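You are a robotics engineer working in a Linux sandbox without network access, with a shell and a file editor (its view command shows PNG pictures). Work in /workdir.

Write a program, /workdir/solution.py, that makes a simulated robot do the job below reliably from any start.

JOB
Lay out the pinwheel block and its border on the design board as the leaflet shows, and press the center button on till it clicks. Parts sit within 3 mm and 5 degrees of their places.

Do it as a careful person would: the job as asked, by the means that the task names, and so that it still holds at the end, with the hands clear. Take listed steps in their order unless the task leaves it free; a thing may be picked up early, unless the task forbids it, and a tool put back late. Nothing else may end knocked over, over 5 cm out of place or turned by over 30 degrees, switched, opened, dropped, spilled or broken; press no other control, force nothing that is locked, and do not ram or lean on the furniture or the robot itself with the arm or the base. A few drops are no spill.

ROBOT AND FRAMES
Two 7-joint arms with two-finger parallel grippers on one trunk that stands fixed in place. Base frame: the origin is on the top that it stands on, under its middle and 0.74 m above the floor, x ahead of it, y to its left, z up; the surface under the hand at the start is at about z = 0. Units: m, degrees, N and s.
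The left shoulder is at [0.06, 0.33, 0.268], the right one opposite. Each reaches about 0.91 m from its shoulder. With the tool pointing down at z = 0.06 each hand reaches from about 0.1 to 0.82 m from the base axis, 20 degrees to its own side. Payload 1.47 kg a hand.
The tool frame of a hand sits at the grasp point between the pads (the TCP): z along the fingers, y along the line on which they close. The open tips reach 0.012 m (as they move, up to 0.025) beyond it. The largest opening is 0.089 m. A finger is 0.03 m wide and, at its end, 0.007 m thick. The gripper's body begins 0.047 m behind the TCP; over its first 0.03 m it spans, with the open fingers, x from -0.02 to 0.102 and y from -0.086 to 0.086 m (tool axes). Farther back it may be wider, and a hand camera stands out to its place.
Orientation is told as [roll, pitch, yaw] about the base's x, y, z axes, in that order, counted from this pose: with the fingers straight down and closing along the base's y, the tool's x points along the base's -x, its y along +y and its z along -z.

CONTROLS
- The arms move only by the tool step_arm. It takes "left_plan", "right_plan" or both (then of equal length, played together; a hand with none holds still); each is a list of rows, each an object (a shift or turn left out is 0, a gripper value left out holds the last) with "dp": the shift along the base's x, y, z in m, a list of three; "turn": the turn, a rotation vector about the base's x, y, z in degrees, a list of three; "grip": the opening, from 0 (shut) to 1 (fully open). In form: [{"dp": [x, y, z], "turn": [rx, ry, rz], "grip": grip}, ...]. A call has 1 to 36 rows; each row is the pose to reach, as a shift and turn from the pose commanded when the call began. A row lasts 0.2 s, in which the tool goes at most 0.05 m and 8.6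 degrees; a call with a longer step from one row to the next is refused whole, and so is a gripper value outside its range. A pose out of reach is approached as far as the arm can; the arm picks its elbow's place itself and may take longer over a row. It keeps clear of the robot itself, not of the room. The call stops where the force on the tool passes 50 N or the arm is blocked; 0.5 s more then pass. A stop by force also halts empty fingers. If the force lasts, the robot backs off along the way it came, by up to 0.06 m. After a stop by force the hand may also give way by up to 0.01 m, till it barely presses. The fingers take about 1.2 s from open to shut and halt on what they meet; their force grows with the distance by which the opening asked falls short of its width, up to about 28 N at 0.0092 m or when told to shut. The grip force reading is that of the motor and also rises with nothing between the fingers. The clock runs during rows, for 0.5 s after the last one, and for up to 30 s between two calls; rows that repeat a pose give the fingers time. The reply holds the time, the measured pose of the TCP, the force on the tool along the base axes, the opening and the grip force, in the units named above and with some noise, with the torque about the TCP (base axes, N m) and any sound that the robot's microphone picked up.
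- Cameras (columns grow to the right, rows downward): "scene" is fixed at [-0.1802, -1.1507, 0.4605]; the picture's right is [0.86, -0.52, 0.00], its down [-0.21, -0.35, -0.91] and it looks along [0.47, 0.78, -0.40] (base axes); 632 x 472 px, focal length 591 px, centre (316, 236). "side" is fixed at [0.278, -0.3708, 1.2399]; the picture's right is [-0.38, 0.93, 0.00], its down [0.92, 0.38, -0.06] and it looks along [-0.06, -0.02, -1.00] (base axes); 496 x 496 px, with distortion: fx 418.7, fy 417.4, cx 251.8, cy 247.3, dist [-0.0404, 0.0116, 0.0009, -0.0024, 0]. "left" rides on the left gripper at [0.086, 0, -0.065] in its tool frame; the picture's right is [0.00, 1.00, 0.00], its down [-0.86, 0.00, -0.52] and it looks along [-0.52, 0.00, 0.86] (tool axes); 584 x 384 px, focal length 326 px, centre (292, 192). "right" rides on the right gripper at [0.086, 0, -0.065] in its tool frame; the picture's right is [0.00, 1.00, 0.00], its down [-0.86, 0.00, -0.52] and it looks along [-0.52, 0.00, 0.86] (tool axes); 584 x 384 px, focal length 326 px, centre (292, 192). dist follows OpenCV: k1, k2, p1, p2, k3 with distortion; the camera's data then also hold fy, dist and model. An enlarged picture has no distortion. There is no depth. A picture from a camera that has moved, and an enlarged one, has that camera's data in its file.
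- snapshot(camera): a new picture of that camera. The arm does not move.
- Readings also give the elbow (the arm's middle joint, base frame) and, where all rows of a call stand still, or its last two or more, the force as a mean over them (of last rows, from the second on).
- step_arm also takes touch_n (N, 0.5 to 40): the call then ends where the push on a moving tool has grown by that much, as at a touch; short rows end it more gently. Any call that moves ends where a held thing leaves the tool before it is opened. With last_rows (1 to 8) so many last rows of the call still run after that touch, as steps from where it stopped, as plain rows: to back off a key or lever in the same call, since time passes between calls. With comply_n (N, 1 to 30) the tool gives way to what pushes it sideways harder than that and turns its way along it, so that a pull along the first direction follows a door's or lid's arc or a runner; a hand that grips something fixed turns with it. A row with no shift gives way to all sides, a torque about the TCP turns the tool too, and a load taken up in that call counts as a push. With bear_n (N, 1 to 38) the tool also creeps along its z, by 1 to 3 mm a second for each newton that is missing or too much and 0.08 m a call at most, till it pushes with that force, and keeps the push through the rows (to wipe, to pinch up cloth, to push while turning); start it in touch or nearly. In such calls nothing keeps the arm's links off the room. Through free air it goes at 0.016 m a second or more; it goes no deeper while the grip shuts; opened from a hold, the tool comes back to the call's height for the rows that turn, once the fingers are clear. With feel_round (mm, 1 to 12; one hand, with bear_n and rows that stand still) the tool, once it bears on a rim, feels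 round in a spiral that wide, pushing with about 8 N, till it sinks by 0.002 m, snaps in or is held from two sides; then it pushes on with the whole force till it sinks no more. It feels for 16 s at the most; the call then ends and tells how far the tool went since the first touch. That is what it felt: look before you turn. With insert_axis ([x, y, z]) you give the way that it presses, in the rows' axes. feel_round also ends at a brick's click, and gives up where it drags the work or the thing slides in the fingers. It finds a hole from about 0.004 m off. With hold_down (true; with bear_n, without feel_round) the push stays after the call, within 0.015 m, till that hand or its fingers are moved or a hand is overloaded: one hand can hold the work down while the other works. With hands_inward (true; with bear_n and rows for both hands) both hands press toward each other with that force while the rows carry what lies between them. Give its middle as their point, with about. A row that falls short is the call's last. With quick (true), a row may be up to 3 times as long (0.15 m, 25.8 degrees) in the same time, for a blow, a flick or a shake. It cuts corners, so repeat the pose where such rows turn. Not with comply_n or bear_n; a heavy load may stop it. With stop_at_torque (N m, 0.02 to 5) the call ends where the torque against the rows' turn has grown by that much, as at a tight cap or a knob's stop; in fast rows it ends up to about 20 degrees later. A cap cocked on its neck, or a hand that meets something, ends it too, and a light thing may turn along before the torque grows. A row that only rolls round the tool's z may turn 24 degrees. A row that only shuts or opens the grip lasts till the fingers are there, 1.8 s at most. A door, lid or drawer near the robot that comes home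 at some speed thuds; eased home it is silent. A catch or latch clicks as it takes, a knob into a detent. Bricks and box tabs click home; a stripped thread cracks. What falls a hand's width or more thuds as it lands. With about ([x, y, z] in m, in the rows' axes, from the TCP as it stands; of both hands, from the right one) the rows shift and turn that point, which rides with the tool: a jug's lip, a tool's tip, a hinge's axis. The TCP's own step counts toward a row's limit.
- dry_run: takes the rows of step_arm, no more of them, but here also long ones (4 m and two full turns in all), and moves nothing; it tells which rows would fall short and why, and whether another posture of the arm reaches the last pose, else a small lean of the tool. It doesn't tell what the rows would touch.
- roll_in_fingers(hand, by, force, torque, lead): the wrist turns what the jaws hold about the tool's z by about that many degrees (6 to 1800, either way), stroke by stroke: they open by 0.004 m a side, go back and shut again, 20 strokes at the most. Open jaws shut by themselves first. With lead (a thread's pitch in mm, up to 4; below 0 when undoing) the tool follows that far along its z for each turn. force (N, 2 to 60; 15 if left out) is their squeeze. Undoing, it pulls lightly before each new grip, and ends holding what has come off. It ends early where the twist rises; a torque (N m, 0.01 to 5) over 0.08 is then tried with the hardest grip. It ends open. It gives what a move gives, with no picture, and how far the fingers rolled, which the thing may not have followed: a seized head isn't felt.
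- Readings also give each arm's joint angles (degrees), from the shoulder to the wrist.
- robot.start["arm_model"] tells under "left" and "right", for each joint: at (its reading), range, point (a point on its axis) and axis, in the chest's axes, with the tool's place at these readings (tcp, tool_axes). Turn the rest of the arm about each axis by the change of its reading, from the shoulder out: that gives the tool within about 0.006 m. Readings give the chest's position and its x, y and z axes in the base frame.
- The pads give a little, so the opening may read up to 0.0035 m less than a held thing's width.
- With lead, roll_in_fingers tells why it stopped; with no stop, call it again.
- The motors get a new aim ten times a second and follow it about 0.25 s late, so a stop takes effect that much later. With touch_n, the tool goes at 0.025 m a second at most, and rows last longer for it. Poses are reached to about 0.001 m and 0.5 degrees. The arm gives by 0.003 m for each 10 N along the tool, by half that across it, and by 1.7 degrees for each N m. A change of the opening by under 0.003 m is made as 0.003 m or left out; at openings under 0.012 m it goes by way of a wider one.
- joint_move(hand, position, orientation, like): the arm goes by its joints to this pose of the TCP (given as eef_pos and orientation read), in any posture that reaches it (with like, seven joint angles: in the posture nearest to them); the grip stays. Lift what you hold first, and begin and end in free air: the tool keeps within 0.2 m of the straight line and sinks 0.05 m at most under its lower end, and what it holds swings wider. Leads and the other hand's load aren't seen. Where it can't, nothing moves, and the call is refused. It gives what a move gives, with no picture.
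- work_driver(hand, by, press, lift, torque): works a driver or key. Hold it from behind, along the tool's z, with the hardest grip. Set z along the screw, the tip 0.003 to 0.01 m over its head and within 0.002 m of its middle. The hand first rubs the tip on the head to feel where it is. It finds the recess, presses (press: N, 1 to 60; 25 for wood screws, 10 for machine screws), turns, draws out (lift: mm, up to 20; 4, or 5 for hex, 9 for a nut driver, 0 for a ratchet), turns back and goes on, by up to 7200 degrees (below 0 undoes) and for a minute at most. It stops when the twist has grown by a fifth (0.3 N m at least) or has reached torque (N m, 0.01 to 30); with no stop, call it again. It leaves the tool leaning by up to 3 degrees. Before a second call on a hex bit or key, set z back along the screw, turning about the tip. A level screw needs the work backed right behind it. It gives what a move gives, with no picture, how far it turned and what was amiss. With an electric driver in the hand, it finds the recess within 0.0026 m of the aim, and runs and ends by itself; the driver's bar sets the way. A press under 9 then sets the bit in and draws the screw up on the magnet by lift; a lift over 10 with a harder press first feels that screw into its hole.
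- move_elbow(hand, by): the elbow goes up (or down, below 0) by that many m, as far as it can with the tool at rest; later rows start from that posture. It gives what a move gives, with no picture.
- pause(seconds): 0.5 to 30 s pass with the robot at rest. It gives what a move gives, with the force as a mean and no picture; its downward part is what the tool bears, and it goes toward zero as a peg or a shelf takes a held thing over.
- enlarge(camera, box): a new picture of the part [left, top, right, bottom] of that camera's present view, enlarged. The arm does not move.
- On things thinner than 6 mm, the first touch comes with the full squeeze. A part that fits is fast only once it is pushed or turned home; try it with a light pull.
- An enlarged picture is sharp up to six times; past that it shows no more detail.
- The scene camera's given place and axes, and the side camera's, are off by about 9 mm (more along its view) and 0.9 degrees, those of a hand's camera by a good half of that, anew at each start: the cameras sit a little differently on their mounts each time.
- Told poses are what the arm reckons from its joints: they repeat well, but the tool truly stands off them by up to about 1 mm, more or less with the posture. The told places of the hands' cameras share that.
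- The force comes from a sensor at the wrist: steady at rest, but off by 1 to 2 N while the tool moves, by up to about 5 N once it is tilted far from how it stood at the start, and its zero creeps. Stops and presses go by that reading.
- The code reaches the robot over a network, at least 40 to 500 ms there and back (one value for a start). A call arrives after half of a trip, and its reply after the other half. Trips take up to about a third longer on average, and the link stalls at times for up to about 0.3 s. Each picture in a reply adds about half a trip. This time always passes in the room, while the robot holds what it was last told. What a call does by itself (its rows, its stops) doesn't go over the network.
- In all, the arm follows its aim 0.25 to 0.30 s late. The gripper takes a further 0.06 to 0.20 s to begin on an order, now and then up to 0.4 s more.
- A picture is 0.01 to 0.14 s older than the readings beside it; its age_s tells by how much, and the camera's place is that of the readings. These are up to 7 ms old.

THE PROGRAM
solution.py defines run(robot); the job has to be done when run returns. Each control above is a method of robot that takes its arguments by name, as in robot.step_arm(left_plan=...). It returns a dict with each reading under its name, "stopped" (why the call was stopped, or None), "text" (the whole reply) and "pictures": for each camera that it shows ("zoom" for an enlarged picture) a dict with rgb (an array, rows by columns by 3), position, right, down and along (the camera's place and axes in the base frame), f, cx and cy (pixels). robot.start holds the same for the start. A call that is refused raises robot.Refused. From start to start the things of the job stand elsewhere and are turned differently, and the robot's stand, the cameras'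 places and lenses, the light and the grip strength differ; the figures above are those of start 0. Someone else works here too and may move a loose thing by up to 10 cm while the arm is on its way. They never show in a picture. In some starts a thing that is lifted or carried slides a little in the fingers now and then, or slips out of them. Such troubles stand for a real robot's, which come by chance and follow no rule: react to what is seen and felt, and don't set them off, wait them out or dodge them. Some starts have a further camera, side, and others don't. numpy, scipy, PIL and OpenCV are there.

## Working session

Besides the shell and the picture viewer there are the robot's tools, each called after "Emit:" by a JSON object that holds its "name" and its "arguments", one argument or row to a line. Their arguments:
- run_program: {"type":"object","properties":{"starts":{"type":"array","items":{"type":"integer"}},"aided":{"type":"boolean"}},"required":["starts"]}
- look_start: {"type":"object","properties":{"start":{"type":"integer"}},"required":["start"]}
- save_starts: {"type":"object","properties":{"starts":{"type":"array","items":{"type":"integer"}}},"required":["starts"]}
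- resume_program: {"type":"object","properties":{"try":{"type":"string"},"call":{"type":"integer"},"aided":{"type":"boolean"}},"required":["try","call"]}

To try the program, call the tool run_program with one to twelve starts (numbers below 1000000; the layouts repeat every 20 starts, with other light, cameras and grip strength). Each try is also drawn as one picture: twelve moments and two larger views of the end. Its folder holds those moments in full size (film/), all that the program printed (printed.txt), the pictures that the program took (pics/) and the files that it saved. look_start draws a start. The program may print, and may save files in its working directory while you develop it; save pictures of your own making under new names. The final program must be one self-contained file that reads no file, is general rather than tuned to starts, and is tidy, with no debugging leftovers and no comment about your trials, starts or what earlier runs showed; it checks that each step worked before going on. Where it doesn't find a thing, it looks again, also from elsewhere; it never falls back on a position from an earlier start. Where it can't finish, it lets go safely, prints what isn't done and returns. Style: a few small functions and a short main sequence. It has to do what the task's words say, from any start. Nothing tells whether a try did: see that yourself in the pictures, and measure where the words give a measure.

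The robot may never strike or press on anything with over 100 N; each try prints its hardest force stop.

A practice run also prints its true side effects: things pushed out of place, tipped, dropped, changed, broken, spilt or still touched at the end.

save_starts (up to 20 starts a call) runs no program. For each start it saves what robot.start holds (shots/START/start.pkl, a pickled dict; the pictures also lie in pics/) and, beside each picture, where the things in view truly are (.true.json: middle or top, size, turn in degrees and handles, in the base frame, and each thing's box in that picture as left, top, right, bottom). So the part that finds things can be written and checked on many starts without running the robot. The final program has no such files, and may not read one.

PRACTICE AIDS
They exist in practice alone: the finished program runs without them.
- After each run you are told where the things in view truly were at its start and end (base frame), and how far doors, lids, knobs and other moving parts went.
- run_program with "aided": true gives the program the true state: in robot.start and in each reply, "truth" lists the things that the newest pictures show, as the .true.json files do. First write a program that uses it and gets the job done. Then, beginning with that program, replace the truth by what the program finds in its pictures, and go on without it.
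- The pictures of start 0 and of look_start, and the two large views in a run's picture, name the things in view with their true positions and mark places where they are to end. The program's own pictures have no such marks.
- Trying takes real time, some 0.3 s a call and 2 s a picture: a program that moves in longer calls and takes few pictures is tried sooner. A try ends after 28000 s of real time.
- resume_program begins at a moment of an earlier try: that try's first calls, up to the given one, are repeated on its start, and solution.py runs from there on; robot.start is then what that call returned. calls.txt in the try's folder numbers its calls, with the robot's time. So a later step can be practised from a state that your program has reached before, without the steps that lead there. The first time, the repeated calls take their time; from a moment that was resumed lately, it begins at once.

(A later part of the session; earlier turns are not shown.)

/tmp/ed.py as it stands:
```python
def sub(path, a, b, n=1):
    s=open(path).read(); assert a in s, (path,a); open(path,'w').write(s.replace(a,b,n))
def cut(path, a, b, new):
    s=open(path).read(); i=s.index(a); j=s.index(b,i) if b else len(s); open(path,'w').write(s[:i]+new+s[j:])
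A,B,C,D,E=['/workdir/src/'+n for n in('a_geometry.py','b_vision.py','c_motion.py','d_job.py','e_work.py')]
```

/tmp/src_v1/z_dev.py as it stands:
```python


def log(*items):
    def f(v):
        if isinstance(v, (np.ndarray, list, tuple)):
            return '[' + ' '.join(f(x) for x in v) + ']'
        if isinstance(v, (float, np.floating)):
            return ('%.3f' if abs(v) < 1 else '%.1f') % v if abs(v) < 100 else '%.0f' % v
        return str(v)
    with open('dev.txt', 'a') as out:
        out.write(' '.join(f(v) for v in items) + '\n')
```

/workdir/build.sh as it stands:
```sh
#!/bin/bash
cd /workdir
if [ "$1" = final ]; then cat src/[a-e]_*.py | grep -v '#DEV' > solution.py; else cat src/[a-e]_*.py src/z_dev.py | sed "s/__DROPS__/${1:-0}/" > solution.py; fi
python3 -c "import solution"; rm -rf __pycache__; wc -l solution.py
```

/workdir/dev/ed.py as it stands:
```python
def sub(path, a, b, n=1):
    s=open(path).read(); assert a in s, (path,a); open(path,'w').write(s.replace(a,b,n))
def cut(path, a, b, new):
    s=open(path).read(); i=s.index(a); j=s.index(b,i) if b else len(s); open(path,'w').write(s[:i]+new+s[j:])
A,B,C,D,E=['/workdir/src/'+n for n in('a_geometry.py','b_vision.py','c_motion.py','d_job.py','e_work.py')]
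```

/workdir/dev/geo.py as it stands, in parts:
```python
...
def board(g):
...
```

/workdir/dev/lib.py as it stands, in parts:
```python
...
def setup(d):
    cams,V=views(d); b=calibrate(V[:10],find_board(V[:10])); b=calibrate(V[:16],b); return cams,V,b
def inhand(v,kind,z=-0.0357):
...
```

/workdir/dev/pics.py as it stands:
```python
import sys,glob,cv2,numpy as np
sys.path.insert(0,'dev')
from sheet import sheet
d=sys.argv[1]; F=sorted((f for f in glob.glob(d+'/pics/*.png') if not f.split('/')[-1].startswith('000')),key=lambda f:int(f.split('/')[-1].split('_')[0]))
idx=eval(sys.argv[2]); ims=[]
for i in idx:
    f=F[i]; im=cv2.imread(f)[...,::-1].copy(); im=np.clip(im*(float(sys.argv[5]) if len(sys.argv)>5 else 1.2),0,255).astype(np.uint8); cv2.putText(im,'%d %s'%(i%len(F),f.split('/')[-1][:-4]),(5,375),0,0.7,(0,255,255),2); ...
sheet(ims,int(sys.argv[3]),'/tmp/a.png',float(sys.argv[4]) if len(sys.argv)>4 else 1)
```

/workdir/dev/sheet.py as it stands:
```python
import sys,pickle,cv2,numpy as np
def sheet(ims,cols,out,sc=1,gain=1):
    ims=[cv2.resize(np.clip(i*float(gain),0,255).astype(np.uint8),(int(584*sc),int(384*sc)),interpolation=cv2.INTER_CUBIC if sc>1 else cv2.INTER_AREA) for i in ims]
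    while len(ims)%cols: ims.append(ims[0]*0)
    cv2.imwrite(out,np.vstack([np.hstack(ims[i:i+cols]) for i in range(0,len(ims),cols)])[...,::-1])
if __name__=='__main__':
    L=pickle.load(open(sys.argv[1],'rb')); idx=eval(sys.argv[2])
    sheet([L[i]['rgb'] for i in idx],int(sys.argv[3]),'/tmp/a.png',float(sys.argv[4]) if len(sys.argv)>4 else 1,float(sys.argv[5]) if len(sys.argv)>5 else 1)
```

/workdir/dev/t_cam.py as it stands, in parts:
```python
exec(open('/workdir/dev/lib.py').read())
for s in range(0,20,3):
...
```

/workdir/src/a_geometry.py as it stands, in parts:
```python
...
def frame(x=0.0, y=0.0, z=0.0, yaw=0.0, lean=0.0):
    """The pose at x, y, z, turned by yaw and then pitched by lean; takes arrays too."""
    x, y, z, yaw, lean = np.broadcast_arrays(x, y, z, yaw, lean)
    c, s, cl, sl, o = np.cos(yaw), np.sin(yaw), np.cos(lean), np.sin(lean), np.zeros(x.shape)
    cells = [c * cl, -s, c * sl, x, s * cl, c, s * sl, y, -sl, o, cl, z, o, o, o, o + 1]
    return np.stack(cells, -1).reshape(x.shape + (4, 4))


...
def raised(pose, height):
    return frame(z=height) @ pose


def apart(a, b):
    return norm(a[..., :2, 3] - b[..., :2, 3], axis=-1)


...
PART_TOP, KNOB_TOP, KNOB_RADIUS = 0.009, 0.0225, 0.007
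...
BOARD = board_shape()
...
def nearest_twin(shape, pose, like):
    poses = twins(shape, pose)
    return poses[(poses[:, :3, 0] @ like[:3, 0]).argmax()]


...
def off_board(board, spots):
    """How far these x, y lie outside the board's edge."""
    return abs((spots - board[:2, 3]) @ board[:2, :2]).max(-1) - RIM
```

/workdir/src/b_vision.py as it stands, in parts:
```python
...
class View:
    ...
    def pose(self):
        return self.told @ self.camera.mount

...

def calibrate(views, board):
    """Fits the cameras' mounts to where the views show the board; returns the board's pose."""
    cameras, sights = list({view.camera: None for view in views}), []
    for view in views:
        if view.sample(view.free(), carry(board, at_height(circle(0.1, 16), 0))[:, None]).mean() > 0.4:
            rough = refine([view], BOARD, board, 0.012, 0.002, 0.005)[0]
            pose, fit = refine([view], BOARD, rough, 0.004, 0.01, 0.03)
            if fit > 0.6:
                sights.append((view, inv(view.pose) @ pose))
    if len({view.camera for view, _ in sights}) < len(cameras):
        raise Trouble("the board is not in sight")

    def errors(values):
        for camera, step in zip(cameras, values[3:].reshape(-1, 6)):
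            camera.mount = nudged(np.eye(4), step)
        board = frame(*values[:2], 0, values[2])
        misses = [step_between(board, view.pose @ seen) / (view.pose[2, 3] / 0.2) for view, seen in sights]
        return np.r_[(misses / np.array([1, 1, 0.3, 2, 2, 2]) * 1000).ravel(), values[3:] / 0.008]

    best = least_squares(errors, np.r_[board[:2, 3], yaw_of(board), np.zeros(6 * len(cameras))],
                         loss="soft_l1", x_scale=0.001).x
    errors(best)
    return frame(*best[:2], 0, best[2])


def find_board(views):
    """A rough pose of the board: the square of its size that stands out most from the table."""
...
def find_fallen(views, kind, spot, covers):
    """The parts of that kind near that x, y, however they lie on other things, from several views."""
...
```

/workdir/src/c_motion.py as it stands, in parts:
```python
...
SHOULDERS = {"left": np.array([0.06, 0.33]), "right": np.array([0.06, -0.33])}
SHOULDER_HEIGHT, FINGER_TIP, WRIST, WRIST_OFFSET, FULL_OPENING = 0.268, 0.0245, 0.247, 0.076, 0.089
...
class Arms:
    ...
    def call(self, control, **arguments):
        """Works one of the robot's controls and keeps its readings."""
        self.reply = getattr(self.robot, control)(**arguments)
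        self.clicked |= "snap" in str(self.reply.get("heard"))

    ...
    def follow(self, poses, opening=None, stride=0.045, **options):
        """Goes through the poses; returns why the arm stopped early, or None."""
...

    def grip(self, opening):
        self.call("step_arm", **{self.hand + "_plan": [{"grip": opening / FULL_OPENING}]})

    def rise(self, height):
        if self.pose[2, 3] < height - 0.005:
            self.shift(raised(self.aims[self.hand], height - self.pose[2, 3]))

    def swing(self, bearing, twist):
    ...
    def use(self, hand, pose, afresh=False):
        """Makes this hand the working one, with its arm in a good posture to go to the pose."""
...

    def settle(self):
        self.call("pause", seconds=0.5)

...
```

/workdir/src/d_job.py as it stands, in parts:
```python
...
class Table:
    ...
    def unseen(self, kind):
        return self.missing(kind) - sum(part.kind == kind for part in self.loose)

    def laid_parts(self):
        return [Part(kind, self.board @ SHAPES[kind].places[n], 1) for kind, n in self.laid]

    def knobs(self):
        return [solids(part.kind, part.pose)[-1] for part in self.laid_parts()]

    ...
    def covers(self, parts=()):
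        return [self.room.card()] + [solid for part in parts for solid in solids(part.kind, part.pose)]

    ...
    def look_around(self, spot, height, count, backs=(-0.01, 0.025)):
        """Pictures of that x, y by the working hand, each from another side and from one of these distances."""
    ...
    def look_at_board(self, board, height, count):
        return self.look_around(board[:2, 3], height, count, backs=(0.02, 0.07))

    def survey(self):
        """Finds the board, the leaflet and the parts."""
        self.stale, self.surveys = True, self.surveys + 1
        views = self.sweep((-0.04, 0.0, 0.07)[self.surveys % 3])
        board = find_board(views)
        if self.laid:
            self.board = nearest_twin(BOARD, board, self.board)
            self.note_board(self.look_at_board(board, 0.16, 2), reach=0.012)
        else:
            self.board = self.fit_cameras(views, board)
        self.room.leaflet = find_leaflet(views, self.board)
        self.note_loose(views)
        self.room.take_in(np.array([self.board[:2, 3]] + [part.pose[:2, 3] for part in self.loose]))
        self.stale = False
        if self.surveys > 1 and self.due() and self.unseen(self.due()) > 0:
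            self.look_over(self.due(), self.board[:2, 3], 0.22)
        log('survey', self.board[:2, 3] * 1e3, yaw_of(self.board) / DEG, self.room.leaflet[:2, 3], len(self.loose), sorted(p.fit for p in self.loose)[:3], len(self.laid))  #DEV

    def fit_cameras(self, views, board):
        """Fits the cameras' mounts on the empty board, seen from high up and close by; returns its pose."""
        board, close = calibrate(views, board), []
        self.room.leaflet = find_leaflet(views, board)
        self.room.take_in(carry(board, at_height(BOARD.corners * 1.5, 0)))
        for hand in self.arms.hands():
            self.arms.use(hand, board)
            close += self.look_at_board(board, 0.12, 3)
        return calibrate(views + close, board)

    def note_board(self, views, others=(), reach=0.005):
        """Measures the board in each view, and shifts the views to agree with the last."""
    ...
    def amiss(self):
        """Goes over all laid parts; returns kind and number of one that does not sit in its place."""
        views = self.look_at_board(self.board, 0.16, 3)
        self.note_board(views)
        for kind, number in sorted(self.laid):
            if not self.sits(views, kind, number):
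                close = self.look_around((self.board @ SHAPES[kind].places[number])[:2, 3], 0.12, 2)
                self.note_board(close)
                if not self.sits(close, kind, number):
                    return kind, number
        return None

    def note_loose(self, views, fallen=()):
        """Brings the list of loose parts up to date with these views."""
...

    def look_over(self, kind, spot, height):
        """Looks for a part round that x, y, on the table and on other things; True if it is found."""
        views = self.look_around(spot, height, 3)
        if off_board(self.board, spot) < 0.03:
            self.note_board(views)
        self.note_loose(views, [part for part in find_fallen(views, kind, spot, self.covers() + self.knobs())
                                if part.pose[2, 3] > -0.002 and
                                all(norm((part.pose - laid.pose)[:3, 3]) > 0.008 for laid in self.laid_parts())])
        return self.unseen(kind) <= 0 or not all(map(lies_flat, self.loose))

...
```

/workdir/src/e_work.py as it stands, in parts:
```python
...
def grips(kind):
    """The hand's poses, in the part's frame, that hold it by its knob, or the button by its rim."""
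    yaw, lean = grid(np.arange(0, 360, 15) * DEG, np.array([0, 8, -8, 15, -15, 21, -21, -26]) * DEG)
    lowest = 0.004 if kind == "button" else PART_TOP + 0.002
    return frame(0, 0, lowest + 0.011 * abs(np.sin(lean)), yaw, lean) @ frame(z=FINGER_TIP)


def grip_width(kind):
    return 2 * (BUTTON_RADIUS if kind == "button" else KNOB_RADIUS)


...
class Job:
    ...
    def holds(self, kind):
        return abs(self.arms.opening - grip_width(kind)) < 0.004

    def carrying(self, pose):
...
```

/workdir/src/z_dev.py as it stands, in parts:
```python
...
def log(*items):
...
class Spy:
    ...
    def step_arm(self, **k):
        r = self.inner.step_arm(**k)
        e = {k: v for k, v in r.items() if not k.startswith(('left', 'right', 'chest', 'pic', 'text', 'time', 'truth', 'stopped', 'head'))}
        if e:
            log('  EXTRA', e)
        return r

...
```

```bash
cd /workdir && sed -n '/^104/,/^118/p' runs/024_start23/dev.txt | grep -v EXTRA | cut -c1-170; grep -n 'stop' runs/024_start23/printed.txt; ls runs/024_start23/pics | sort -n | sed -n '108,114p'; sed -n '583,606p' runs/024_start23/calls.txt; python3 dev/pics.py runs/024_start23 "[105,106,107,108]" 2 1; sed -n '/^20[0-9]/,/^222/p' runs/024_start26/dev.txt | grep -v '  J \|  board' | tail -42 | cut -c1-150
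```

```text
104   board [0.28 0.46] 0.07 0.57
104  sits black square 0 1.9 0.73
104 black square 1 left 0.52 [0.37 0.42 -0.00] [0.32 16.0 154 0.00] [0.35 -60.7 258 -0.00] 765
104   J left [0.32 16.1 0.12 154 -0.10] [11 -20 -28 155 -13 43 -15] [0.01 0.37 0.56]
105  look [-0.83 -0.45] 0.88
106  held [0.19 -0.36] -0.20 1.0 [-0.58 0.58 -35.4] 14.4 None
106   J left [0.35 -60.7 0.08 258 -0.10] [37 -7 24 151 5 34 74] [0.06 0.31 0.56]
107  sight [2.4 0.35] 0.25 0.28 -0.63 0.57 None
107 TROUBLE the black square slid in the fingers
107   J left [0.35 -62.2 0.12 257 -0.10] [38 -14 23 150 8 43 70] [0.03 0.33 0.56]
108   J left [0.37 -63.9 0.12 124 -0.00] [53 -9 10 146 2 43 -58] [0.05 0.32 0.57]
109   J left [0.34 -63.7 0.12 48.8 -0.20] [64 -16 0 153 0 42 -131] [0.05 0.36 0.56]
110   board [-0.40 -0.25] 0.29 0.79
110   board [0.72 0.49] 0.26 0.64
110   board [1.5 0.22] 0.21 0.56
110   J left [0.34 -63.6 0.24 48.7 -0.20] [64 -26 0 140 0 66 -131] [0.02 0.41 0.55]
111   J left [0.38 -60.6 0.24 181 -0.20] [31 -19 26 132 9 65 -7] [-0.00 0.34 0.56]
112   J left [0.35 -56.6 0.24 282 -0.20] [6 -34 42 137 24 71 80] [-0.08 0.31 0.53]
113   board [-0.41 -0.06] 0.06 0.61
113   board [-1.1 -0.04] -0.03 0.69
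113   board [-1.1 -0.78] 0.02 0.63
113 black square 1 left 0.47 [0.35 0.33 -0.00] [0.29 0.94 157 0.00] [0.35 -60.8 258 -0.00] 810
113   J left [0.29 1.1 0.12 157 0.30] [-1 -24 0 161 0 43 -23] [-0.02 0.33 0.56]
114  look [-1.8 1.3] 0.88
115  held [-0.40 -0.32] 0.06 1.0 [0.25 0.19 -35.9] 14.4 None
115   J left [0.36 -60.7 0.08 258 0.10] [14 -8 47 151 11 35 69] [0.04 0.29 0.56]
116  sight [0.03 0.01] 0.05 1.0 -0.63 1.0 None
116   board [-0.27 0.11] 0.08 0.74
116  sink [-0.11 0.16 3.9] -0.30
116  sink [-0.21 0.26 2.5] -0.20
116  sink [-0.21 0.36 -0.02] -0.30
117   board [-0.19 0.01] -0.03 0.78
117  sits black square 1 1.3 0.72
117 black square 2 right 1.1 [0.38 -0.51 -0.00] [0.37 -29.0 48.5 0.00] [0.23 39.0 53.4 0.00] 837
117   J left [0.35 -60.7 0.39 258 -0.10] [16 -28 31 111 14 92 63] [-0.04 0.33 0.55]
117   swing left None [0.85 -0.18 0.00 0.97 -2.3 -0.50] [-78 -19 -1 110 0 89 78] 844
117   swing right None [-0.58 -0.87 -0.20 3.9 -0.48 -1.0] [-29 -19 0 110 0 89 131] 846
117   J right [0.37 -28.8 0.12 48.3 -0.00] [-29 -9 1 147 0 41 131] [0.06 -0.33 0.57]
118  look [0.81 1.0] 1.0
288_right.png
294_right.json
294_right.png
298_right.json
298_right.png
306_right.json
306_right.png
583 771.1 s step_arm
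584 772.8 s step_arm
585 773.9 s step_arm
586 774.9 s pause
587 775.0 s snapshot
588 776.0 s step_arm
589 779.8 s step_arm
590 780.9 s pause
591 781.0 s snapshot
592 782.2 s step_arm
593 783.4 s step_arm
594 784.4 s step_arm
595 785.4 s step_arm
596 786.4 s pause
597 786.5 s snapshot
598 791.0 s step_arm
599 792.0 s pause
600 792.1 s snapshot
601 795.1 s step_arm
602 796.2 s pause
603 796.2 s snapshot
604 798.9 s step_arm
605 799.9 s pause
606 800.0 s snapshot
200  sight [0.04 0.04] -0.02 0.93 -0.05 0.93 None
200  sink [0.45 0.45 0.23] 0.00
201  sits black triangle 1 1.1 0.78
201 black triangle 3 right 6.6 [0.61 -0.70 -0.00] [0.67 -34.2 57.6 -8.0] [0.30 -8.2 124 -8.0] 1237
202  look [-0.26 -0.83] 1.0
203  held [0.23 0.10] -0.40 1.0 [-2.1 0.46 -37.6] 14.7 None
204  sight [0.04 0.02] 0.16 0.91 -0.66 0.94 None
204  sink [-0.31 -0.08 -0.20] 0.10
205  sits black triangle 3 0.50 0.87
205 black triangle 2 right 7.8 [0.02 -0.48 -0.00] [0.16 -104 174 -15.0] [0.22 -17.3 103 -15.0] 1265
206  look [-1.1 3.1] 0.93
207  held [-0.27 0.38] -0.01 0.89 [-3.1 0.55 -38.8] 14.7 None
208  sight [-0.43 0.01] -3.7 0.84 0.07 0.84 None
208  sink [-0.03 -0.00 2.8] -0.50
208  sink [-0.03 -0.10 -0.03] 0.10
209  sits black triangle 2 0.69 0.67
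209 orange strip 3 right 0.45 [0.26 -0.74 0.00] [0.46 -64.0 111 0.00] [0.26 -25.5 66.6 0.00] 1292
210  look [0.16 0.95] 0.97
211  held [-0.83 0.38] -0.14 0.93 [-0.18 1.3 -35.6] 14.4 None
212  sight [-1.4 -1.8] 0.17 0.68 -4.5 1.0 None
212 TROUBLE the orange strip slid in the fingers
212  aside [0.30 -0.59] 5.8
212 orange strip 3 right 0.14 [0.30 -0.59 0.00] [0.35 -46.8 122 -0.00] [0.26 -25.5 81.6 -0.00] 1319
213  look [0.49 -0.17] 1.00
214  held [-1.3 0.55] -0.05 1.0 [-0.19 1.3 -36.1] 14.7 None
215  sight [-0.06 0.01] 0.03 0.87 0.56 1.0 None
215  sink [0.43 0.33 -0.28] 0.10
216  sits orange strip 3 1.00 0.84
216 orange strip 0 right 0.70 [0.23 0.02 0.00] [0.39 65.0 65.4 0.00] [0.34 -3.0 44.0 0.00] 1341
217  look [0.46 0.05] 0.98
218  held [0.17 -0.27] -0.11 0.91 [-0.27 -0.29 -35.6] 14.4 None
219  sight [-0.06 -0.02] 0.03 0.90 0.84 1.0 None
219  sink [0.65 -0.13 -0.50] 0.30
220  sits orange strip 0 0.71 0.88
220 orange strip 1 right 0.57 [0.13 -0.67 0.00] [0.34 -78.3 148 0.00] [0.26 19.8 51.3 -0.00] 1367
221  look [0.39 1.4] 0.98
222  held [-1.2 0.58] -0.07 1.0 [0.12 1.1 -35.5] 14.4 None
```

View /tmp/a.png

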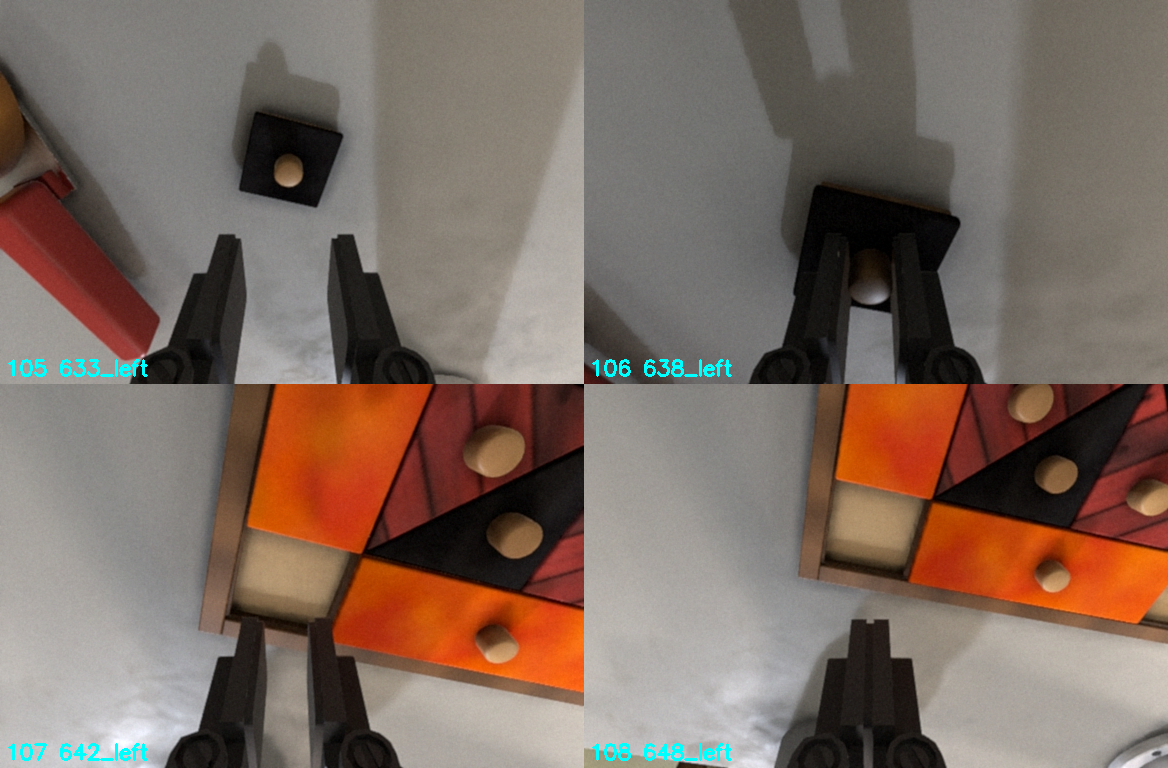

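```bash
cd /workdir && sed -n '630,642p' runs/024_start23/calls.txt; cat > solution.py <<'EOF'
def run(robot):
    print({k: v for k, v in robot.start.items() if k.startswith('left') or k in ('stopped', 'time_s')})
    r = robot.step_arm(left_plan=[{"grip": 0}])
    print(r["text"][:1500])
    r = robot.pause(seconds=0.5)
    print({k: v for k, v in r.items() if k.startswith('left')})
    r = robot.step_arm(left_plan=[{"grip": 0}])
    print(r["stopped"], {k: v for k, v in r.items() if k.startswith('left')})
EOF
```

```text
630 832.8 s step_arm
631 833.9 s pause
632 835.0 s step_arm
633 836.2 s step_arm
634 837.3 s pause
635 837.3 s snapshot
636 840.1 s step_arm
637 843.5 s joint_move
638 846.0 s joint_move
639 849.0 s step_arm
640 850.1 s pause
641 850.1 s snapshot
642 851.4 s step_arm
```

Emit:
{"name": "resume_program", "arguments": {
  "try": "024_start23",
  "call": 635,
  "aided": true
}}

```text
start 23: the program ran to its end; ended at 841 s after 3 calls; force stops 1, the hardest at 50 N; side effects: none; picture: runs/025_start23/film.png
truly, at the start (base frame, m): design board middle [0.339, -0.075, 0.014], turned -87.0 degrees; red triangle patch middle [0.155, 0.171, 0.012], turned 17.0 degrees; red triangle patch middle [0.272, 0.187, 0.012], turned 57.0 degrees; red triangle patch middle [0.412, 0.144, 0.012], turned -74.0 degrees; red triangle patch middle [0.428, 0.178, 0.012], turned 100.0 degrees; black triangle patch middle [0.272, -0.279, 0.012], turned -90.0 degrees; black triangle patch middle [0.062, -0.178, 0.012], turned -169.0 degrees; black triangle patch middle [0.46, -0.295, 0.012], turned -85.0 degrees; black triangle patch middle [0.406, -0.314, 0.012], turned 81.0 degrees; orange border strip middle [0.201, 0.354, 0.012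], turned -76.0 degrees; orange border strip middle [0.543, 0.386, 0.012], turned -160.0 degrees; orange border strip middle [0.275, -0.406, 0.012], turned -90.0 degrees; orange border strip middle [0.159, -0.496, 0.012], turned 79.0 degrees; black corner square middle [0.376, 0.273, 0.012], turned -4.0 degrees; black corner square middle [0.369, 0.419, 0.012], turned 155.0 degrees; black corner square middle [0.382, -0.507, 0.012], turned 110.0 degrees
truly, at the end (base frame, m): design board middle [0.339, -0.075, 0.014], turned -87.0 degrees; red triangle patch middle [0.378, -0.036, 0.021], turned 3.0 degrees; red triangle patch middle [0.301, -0.114, 0.021], turned -177.0 degrees; red triangle patch middle [0.379, -0.114, 0.021], turned -87.0 degrees; red triangle patch middle [0.3, -0.037, 0.021], turned 93.0 degrees; black triangle patch middle [0.382, -0.112, 0.021], turned -87.0 degrees; black triangle patch middle [0.298, -0.04, 0.021], turned 92.0 degrees; black triangle patch middle [0.303, -0.118, 0.021], turned -178.0 degrees; black triangle patch middle [0.375, -0.034, 0.021], turned 3.0 degrees; orange border strip middle [0.238, -0.08, 0.021], turned -177.0 degrees; orange border strip middle [0.334, 0.026, 0.021], turned -87.0 degrees; orange border strip middle [0.343, -0.177, 0.021], turned -87.0 degrees; orange border strip middle [0.441, -0.071, 0.021], turned -177.0 degrees; black corner square middle [0.435, 0.031, 0.021], turned 2.0 degrees; black corner square middle [0.233, 0.021, 0.021], turned -177.0 degrees; black corner square middle [0.382, -0.507, 0.012], turned 110.0 degrees
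{'stopped': None, 'time_s': 837.3, 'left_eef_pos': [0.2332, 0.0207, 0.12], 'left_orientation': [-0.4, -0.2, -162.7], 'left_force': [-0.1, -0.1, 0.0], 'left_ft_torque': [0.0, -0.04, -0.03], 'left_gripper_width': 0.0235, 'left_grasp_force': 0.0, 'left_joint angles': [15.5, -16.9, 45.7, 148.6, 17.2, 45.1, 64.9], 'left_elbow': [0.0021, 0.3068, 0.559]}
time_s: 838.7
left_eef_pos: [0.2322, 0.0206, 0.12]
left_orientation: [-0.4, -0.2, -162.6]
left_force: [-0.4, 0.0, 0.0]
left_mean force: [-0.31, -0.01, -0.1]
left_ft_torque: [-0.01, -0.07, -0.02]
left_gripper_width: 0.0
left_grasp_force: 20.9
left_joint angles: [15.6, -17.0, 45.8, 148.7, 17.3, 45.1, 64.9]
left_elbow: [0.0009, 0.3068, 0.5591]
right_eef_pos: [0.1251, -0.6944, 0.3903]
right_orientation: [-0.1, 0.0, -21.9]
right_force: [0.1, -0.2, -0.8]
right_mean force: [0.17, -0.18, -0.69]
right_ft_torque: [0.04, 0.02, 0.02]
right_gripper_width: 0.0235
right_grasp_force: 0.1
right_joint angles: [-78.2, -19.6, -1.3, 110.0, -0.5, 89.6, 122.5]
right_elbow: [0.049, -0.2822, 0.5619]
left joints allow a turn about the tool's z of: [250.0, -140.0]
chest position: [-0.0001, 0.0002, 0.2679]
chest axes: [[1.0, 0.0, 0.0], [0.0, 1.0, 0.0], [0.0, 0.0, 1.0]]
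stops so far: 1, the hardest at 50 N
{'left_eef_pos': [0.2322, 0.0206, 0.1201], 'left_orientation': [-0.4, -0.2, -162.6], 'left_force': [-0.4, 0.0, -0.2], 'left_mean force': [-0.3, -0.04, -0.08], 'left_ft_torque': [-0.01, -0.08, -0.02], 'left_gripper_width': 0.0, 'left_grasp_force': 21.1, 'left_joint angles': [15.6, -17.0, 45.8, 148.7, 17.3, 45.1, 65.0], 'left_elbow': [0.0009, 0.3068, 0.5591]}
None {'left_eef_pos': [0.2322, 0.0206, 0.1201], 'left_orientation': [-0.4, -0.2, -162.6], 'left_force': [-0.4, 0.1, -0.1], 'left_mean force': [-0.3, -0.01, -0.06], 'left_ft_torque': [-0.03, -0.07, -0.02], 'left_gripper_width': 0.0, 'left_grasp_force': 21.2, 'left_joint angles': [15.6, -17.0, 45.8, 148.7, 17.3, 45.1, 64.9], 'left_elbow': [0.0009, 0.3068, 0.5591], "left joints allow a turn about the tool's z of": [250.0, -140.0]}
```

Emit:
{"name": "resume_program", "arguments": {
  "try": "024_start23",
  "call": 584,
  "aided": true
}}

```text
start 23: the program ran to its end; ended at 776 s after 3 calls; force stops 1, the hardest at 50 N; side effects: pw corner1 is still touched; picture: runs/026_start23/film.png
truly, at the start (base frame, m): design board middle [0.339, -0.075, 0.014], turned -87.0 degrees; red triangle patch middle [0.155, 0.171, 0.012], turned 17.0 degrees; red triangle patch middle [0.272, 0.187, 0.012], turned 57.0 degrees; red triangle patch middle [0.412, 0.144, 0.012], turned -74.0 degrees; red triangle patch middle [0.428, 0.178, 0.012], turned 100.0 degrees; black triangle patch middle [0.272, -0.279, 0.012], turned -90.0 degrees; black triangle patch middle [0.062, -0.178, 0.012], turned -169.0 degrees; black triangle patch middle [0.46, -0.295, 0.012], turned -85.0 degrees; black triangle patch middle [0.406, -0.314, 0.012], turned 81.0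 degrees; orange border strip middle [0.201, 0.354, 0.012], turned -76.0 degrees; orange border strip middle [0.543, 0.386, 0.012], turned -160.0 degrees; orange border strip middle [0.275, -0.406, 0.012], turned -90.0 degrees; orange border strip middle [0.159, -0.496, 0.012], turned 79.0 degrees; black corner square middle [0.376, 0.273, 0.012], turned -4.0 degrees; black corner square middle [0.369, 0.419, 0.012], turned 155.0 degrees; black corner square middle [0.382, -0.507, 0.012], turned 110.0 degrees
truly, at the end (base frame, m): design board middle [0.339, -0.075, 0.014], turned -87.0 degrees; red triangle patch middle [0.378, -0.036, 0.021], turned 3.0 degrees; red triangle patch middle [0.301, -0.114, 0.021], turned -177.0 degrees; red triangle patch middle [0.379, -0.114, 0.021], turned -87.0 degrees; red triangle patch middle [0.3, -0.037, 0.021], turned 93.0 degrees; black triangle patch middle [0.382, -0.112, 0.021], turned -87.0 degrees; black triangle patch middle [0.298, -0.04, 0.021], turned 92.0 degrees; black triangle patch middle [0.303, -0.118, 0.021], turned -178.0 degrees; black triangle patch middle [0.375, -0.033, 0.021], turned 3.0 degrees; orange border strip middle [0.238, -0.08, 0.021], turned -177.0 degrees; orange border strip middle [0.334, 0.026, 0.021], turned -87.0 degrees; orange border strip middle [0.343, -0.177, 0.021], turned -87.0 degrees; orange border strip middle [0.441, -0.071, 0.021], turned -177.0 degrees; black corner square middle [0.436, 0.031, 0.021], turned 2.0 degrees; black corner square middle [0.369, 0.419, 0.012], turned 155.0 degrees; black corner square middle [0.382, -0.507, 0.012], turned 110.0 degrees
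{'stopped': None, 'time_s': 772.8, 'left_eef_pos': [0.3689, 0.4189, 0.0352], 'left_orientation': [0.0, -0.2, 170.1], 'left_force': [-0.1, -0.2, -0.1], 'left_ft_torque': [0.02, -0.03, -0.01], 'left_gripper_width': 0.0295, 'left_grasp_force': 0.2, 'left_joint angles': [14.7, -3.8, -31.8, 159.2, -5.0, 24.3, -22.2], 'left_elbow': [0.091, 0.3499, 0.5631], "left joints allow a turn about the tool's z of": [190.0, -200.0]}
time_s: 773.9
left_eef_pos: [0.3688, 0.4189, 0.0352]
left_orientation: [0.0, -0.2, 170.1]
left_force: [-0.6, -0.2, 0.4]
left_mean force: [-0.82, -0.1, 1.28]
left_ft_torque: [-0.01, -0.08, -0.01]
left_gripper_width: 0.0144
left_grasp_force: 25.9
left_joint angles: [14.7, -3.9, -31.7, 159.2, -5.1, 24.3, -22.2]
left_elbow: [0.091, 0.3499, 0.5631]
right_eef_pos: [0.125, -0.6943, 0.3902]
right_orientation: [-0.1, 0.0, -21.9]
right_force: [0.3, 0.0, -0.3]
right_mean force: [0.26, -0.1, -0.39]
right_ft_torque: [0.01, 0.04, 0.03]
right_gripper_width: 0.0235
right_grasp_force: 0.1
right_joint angles: [-78.2, -19.7, -1.3, 110.0, -0.4, 89.6, 122.5]
right_elbow: [0.0491, -0.282, 0.562]
left joints allow a turn about the tool's z of: [190.0, -200.0]
chest position: [-0.0001, 0.0002, 0.2679]
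chest axes: [[1.0, 0.0, 0.0], [0.0, 1.0, 0.0], [0.0, 0.0, 1.0]]
stops so far: 1, the hardest at 50 N
stopped in row 1 (left hand): the force on the tool passed its limit at 50 N (the readings are from after the stop); the commanded pose is now the measured one
{'left_eef_pos': [0.3689, 0.4189, 0.0352], 'left_orientation': [0.0, -0.1, 170.1], 'left_force': [-0.2, -0.1, -0.2], 'left_mean force': [-0.22, -0.06, 0.13], 'left_ft_torque': [0.01, -0.05, -0.01], 'left_gripper_width': 0.0144, 'left_grasp_force': 0.1, 'left_joint angles': [14.7, -3.9, -31.7, 159.2, -5.1, 24.2, -22.2], 'left_elbow': [0.091, 0.3499, 0.5631]}
None {'left_eef_pos': [0.3689, 0.4189, 0.0352], 'left_orientation': [0.0, -0.1, 170.1], 'left_force': [-0.1, 0.0, 0.1], 'left_mean force': [-0.23, -0.08, 0.14], 'left_ft_torque': [-0.02, -0.04, -0.01], 'left_gripper_width': 0.0144, 'left_grasp_force': 25.8, 'left_joint angles': [14.7, -3.9, -31.7, 159.2, -5.1, 24.3, -22.2], 'left_elbow': [0.091, 0.3499, 0.5631], "left joints allow a turn about the tool's z of": [190.0, -200.0]}
```

```bash
cd /workdir && python3 - <<'EOF'
exec(open('/workdir/dev/ed.py').read())
sub(C,'''    def grip(self, opening):
        self.call("step_arm", **{self.hand + "_plan": [{"grip": opening / FULL_OPENING}]})
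''','''    def grip(self, opening):
        """Opens or shuts the fingers; if they are stopped, they finish a little higher up."""
        self.call("step_arm", **{self.hand + "_plan": [{"grip": opening / FULL_OPENING}]})
        if self.reply["stopped"]:
            self.aims[self.hand] = self.pose
            self.follow([raised(self.pose, 0.001)] * 5, opening)
''')
sub(C,'''    def settle(self):''','''    def reach_for(self, spot):
        """Changes to the other hand if that x, y is far from the working one."""
        self.use(min(self.hands(), key=lambda hand: max(norm(spot - SHOULDERS[hand]), 0.6)), frame(*spot, yaw=np.pi))

    def settle(self):''')
sub(E,'''        return abs(self.arms.opening - grip_width(kind)) < 0.004
''','''        squeeze = self.arms.reply[self.arms.hand + "_grasp_force"]
        return abs(self.arms.opening - grip_width(kind)) < 0.004 and squeeze > 5
''')
sub(E,'else PART_TOP + 0.002','else PART_TOP + 0.003')
sub(B,'''def calibrate(views, board):
    """Fits the cameras' mounts to where the views show the board; returns the board's pose."""''','''def calibrate(views, board, least):
    """Fits the cameras' mounts to where the views show the board, which at least so many
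    cameras have to see; returns the board's pose."""''')
sub(B,'for view, _ in sights}) < len(cameras):','for view, _ in sights}) < least:')
sub(D,'''        board, close = calibrate(views, board), []
''','''        board, close = calibrate(views, board, 1), []
        hands = [hand for hand in self.arms.hands() if norm(board[:2, 3] - SHOULDERS[hand]) < 0.8]
''')
sub(D,'''        for hand in self.arms.hands():
            self.arms.use(hand, board)''','''        for hand in hands:
            self.arms.use(hand, board)''')
sub(D,'return calibrate(views + close, board)','return calibrate(views + close, board, len(hands))')
sub(D,'''            self.board = nearest_twin(BOARD, board, self.board)
''','''            self.board = nearest_twin(BOARD, board, self.board)
            self.arms.reach_for(board[:2, 3])
''')
sub(D,'''        views = self.look_at_board(self.board, 0.16, 3)
''','''        self.arms.reach_for(self.board[:2, 3])
        views = self.look_at_board(self.board, 0.16, 3)
''')
cut(D,'        views = self.look_around(spot, height, 3)','        return self.unseen(kind) <= 0 or','''        self.arms.reach_for(spot)
        views = self.look_around(spot, height, 3)
        if off_board(self.board, spot) < 0.03:
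            self.note_board(views)
        fallen = find_fallen(views, kind, spot, self.covers() + self.knobs())
        self.note_loose(views, [part for part in fallen if self.is_new(part)])
''')
sub(D,'''    def look_over(self''','''    def is_new(self, part):
        """Whether this can be a part, and one that is not known yet."""
        return (part.pose[2, 3] > -0.002 and all(apart(part.pose, other.pose) > 0.02 for other in self.loose)
                and all(norm((part.pose - other.pose)[:3, 3]) > 0.008 for other in self.laid_parts()))

    def look_over(self''')
s=open('dev/lib.py').read().replace("find_board(V[:10]))","find_board(V[:10]),1)").replace("V[:16],b)","V[:16],b,2)"); open('dev/lib.py','w').write(s)
s=open('src/z_dev.py').read().replace("'stopped', 'head'))","'stopped', 'head', 'stops so'))").replace("        if e:\n","        if r['stopped'] and 'touch' not in r['stopped']:\n            log('  STOP', r['stopped'])\n        if e:\n"); open('src/z_dev.py','w').write(s)
EOF
./build.sh; sed -n '/^222/,/^238/p' runs/024_start26/dev.txt | grep -v '  J \|  board' | cut -c1-150
```

```text
1296 solution.py
222  held [-1.2 0.58] -0.07 1.0 [0.12 1.1 -35.5] 14.4 None
223  sight [0.01 0.00] 0.01 1.0 0.39 1.0 None
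223  sink [0.50 0.31 0.33] 0.00
224  sits orange strip 1 0.56 0.74
224   swing right None [-0.05 -0.50 0.00 1.7 1.7 -1.7] [-37 -19 -2 109 0 89 -39] 1399
229   swing right None [1.6 0.18 0.10 3.8 0.80 2.8] [-76 -19 -2 109 0 89 -117] 1426
229   swing left None [-0.05 0.00 0.00 3.5 1.7 1.7] [-37 -19 -2 110 -1 89 -39] 1430
236 survey [302 -341] -3.9 [0.48 -0.29] 6 [0.70 0.82 0.95] 11
236 orange strip 2 left 14.2 [0.20 0.15 0.00] [0.23 -53.0 308 8.0] 1468
236   swing left None [-0.20 0.60 -0.80 -0.92 -3.4 -0.33] [50 -19 2 110 0 89 126] 1476
237  look [1.9 -0.28] 0.95
237 TROUBLE the fingers missed the orange strip
```

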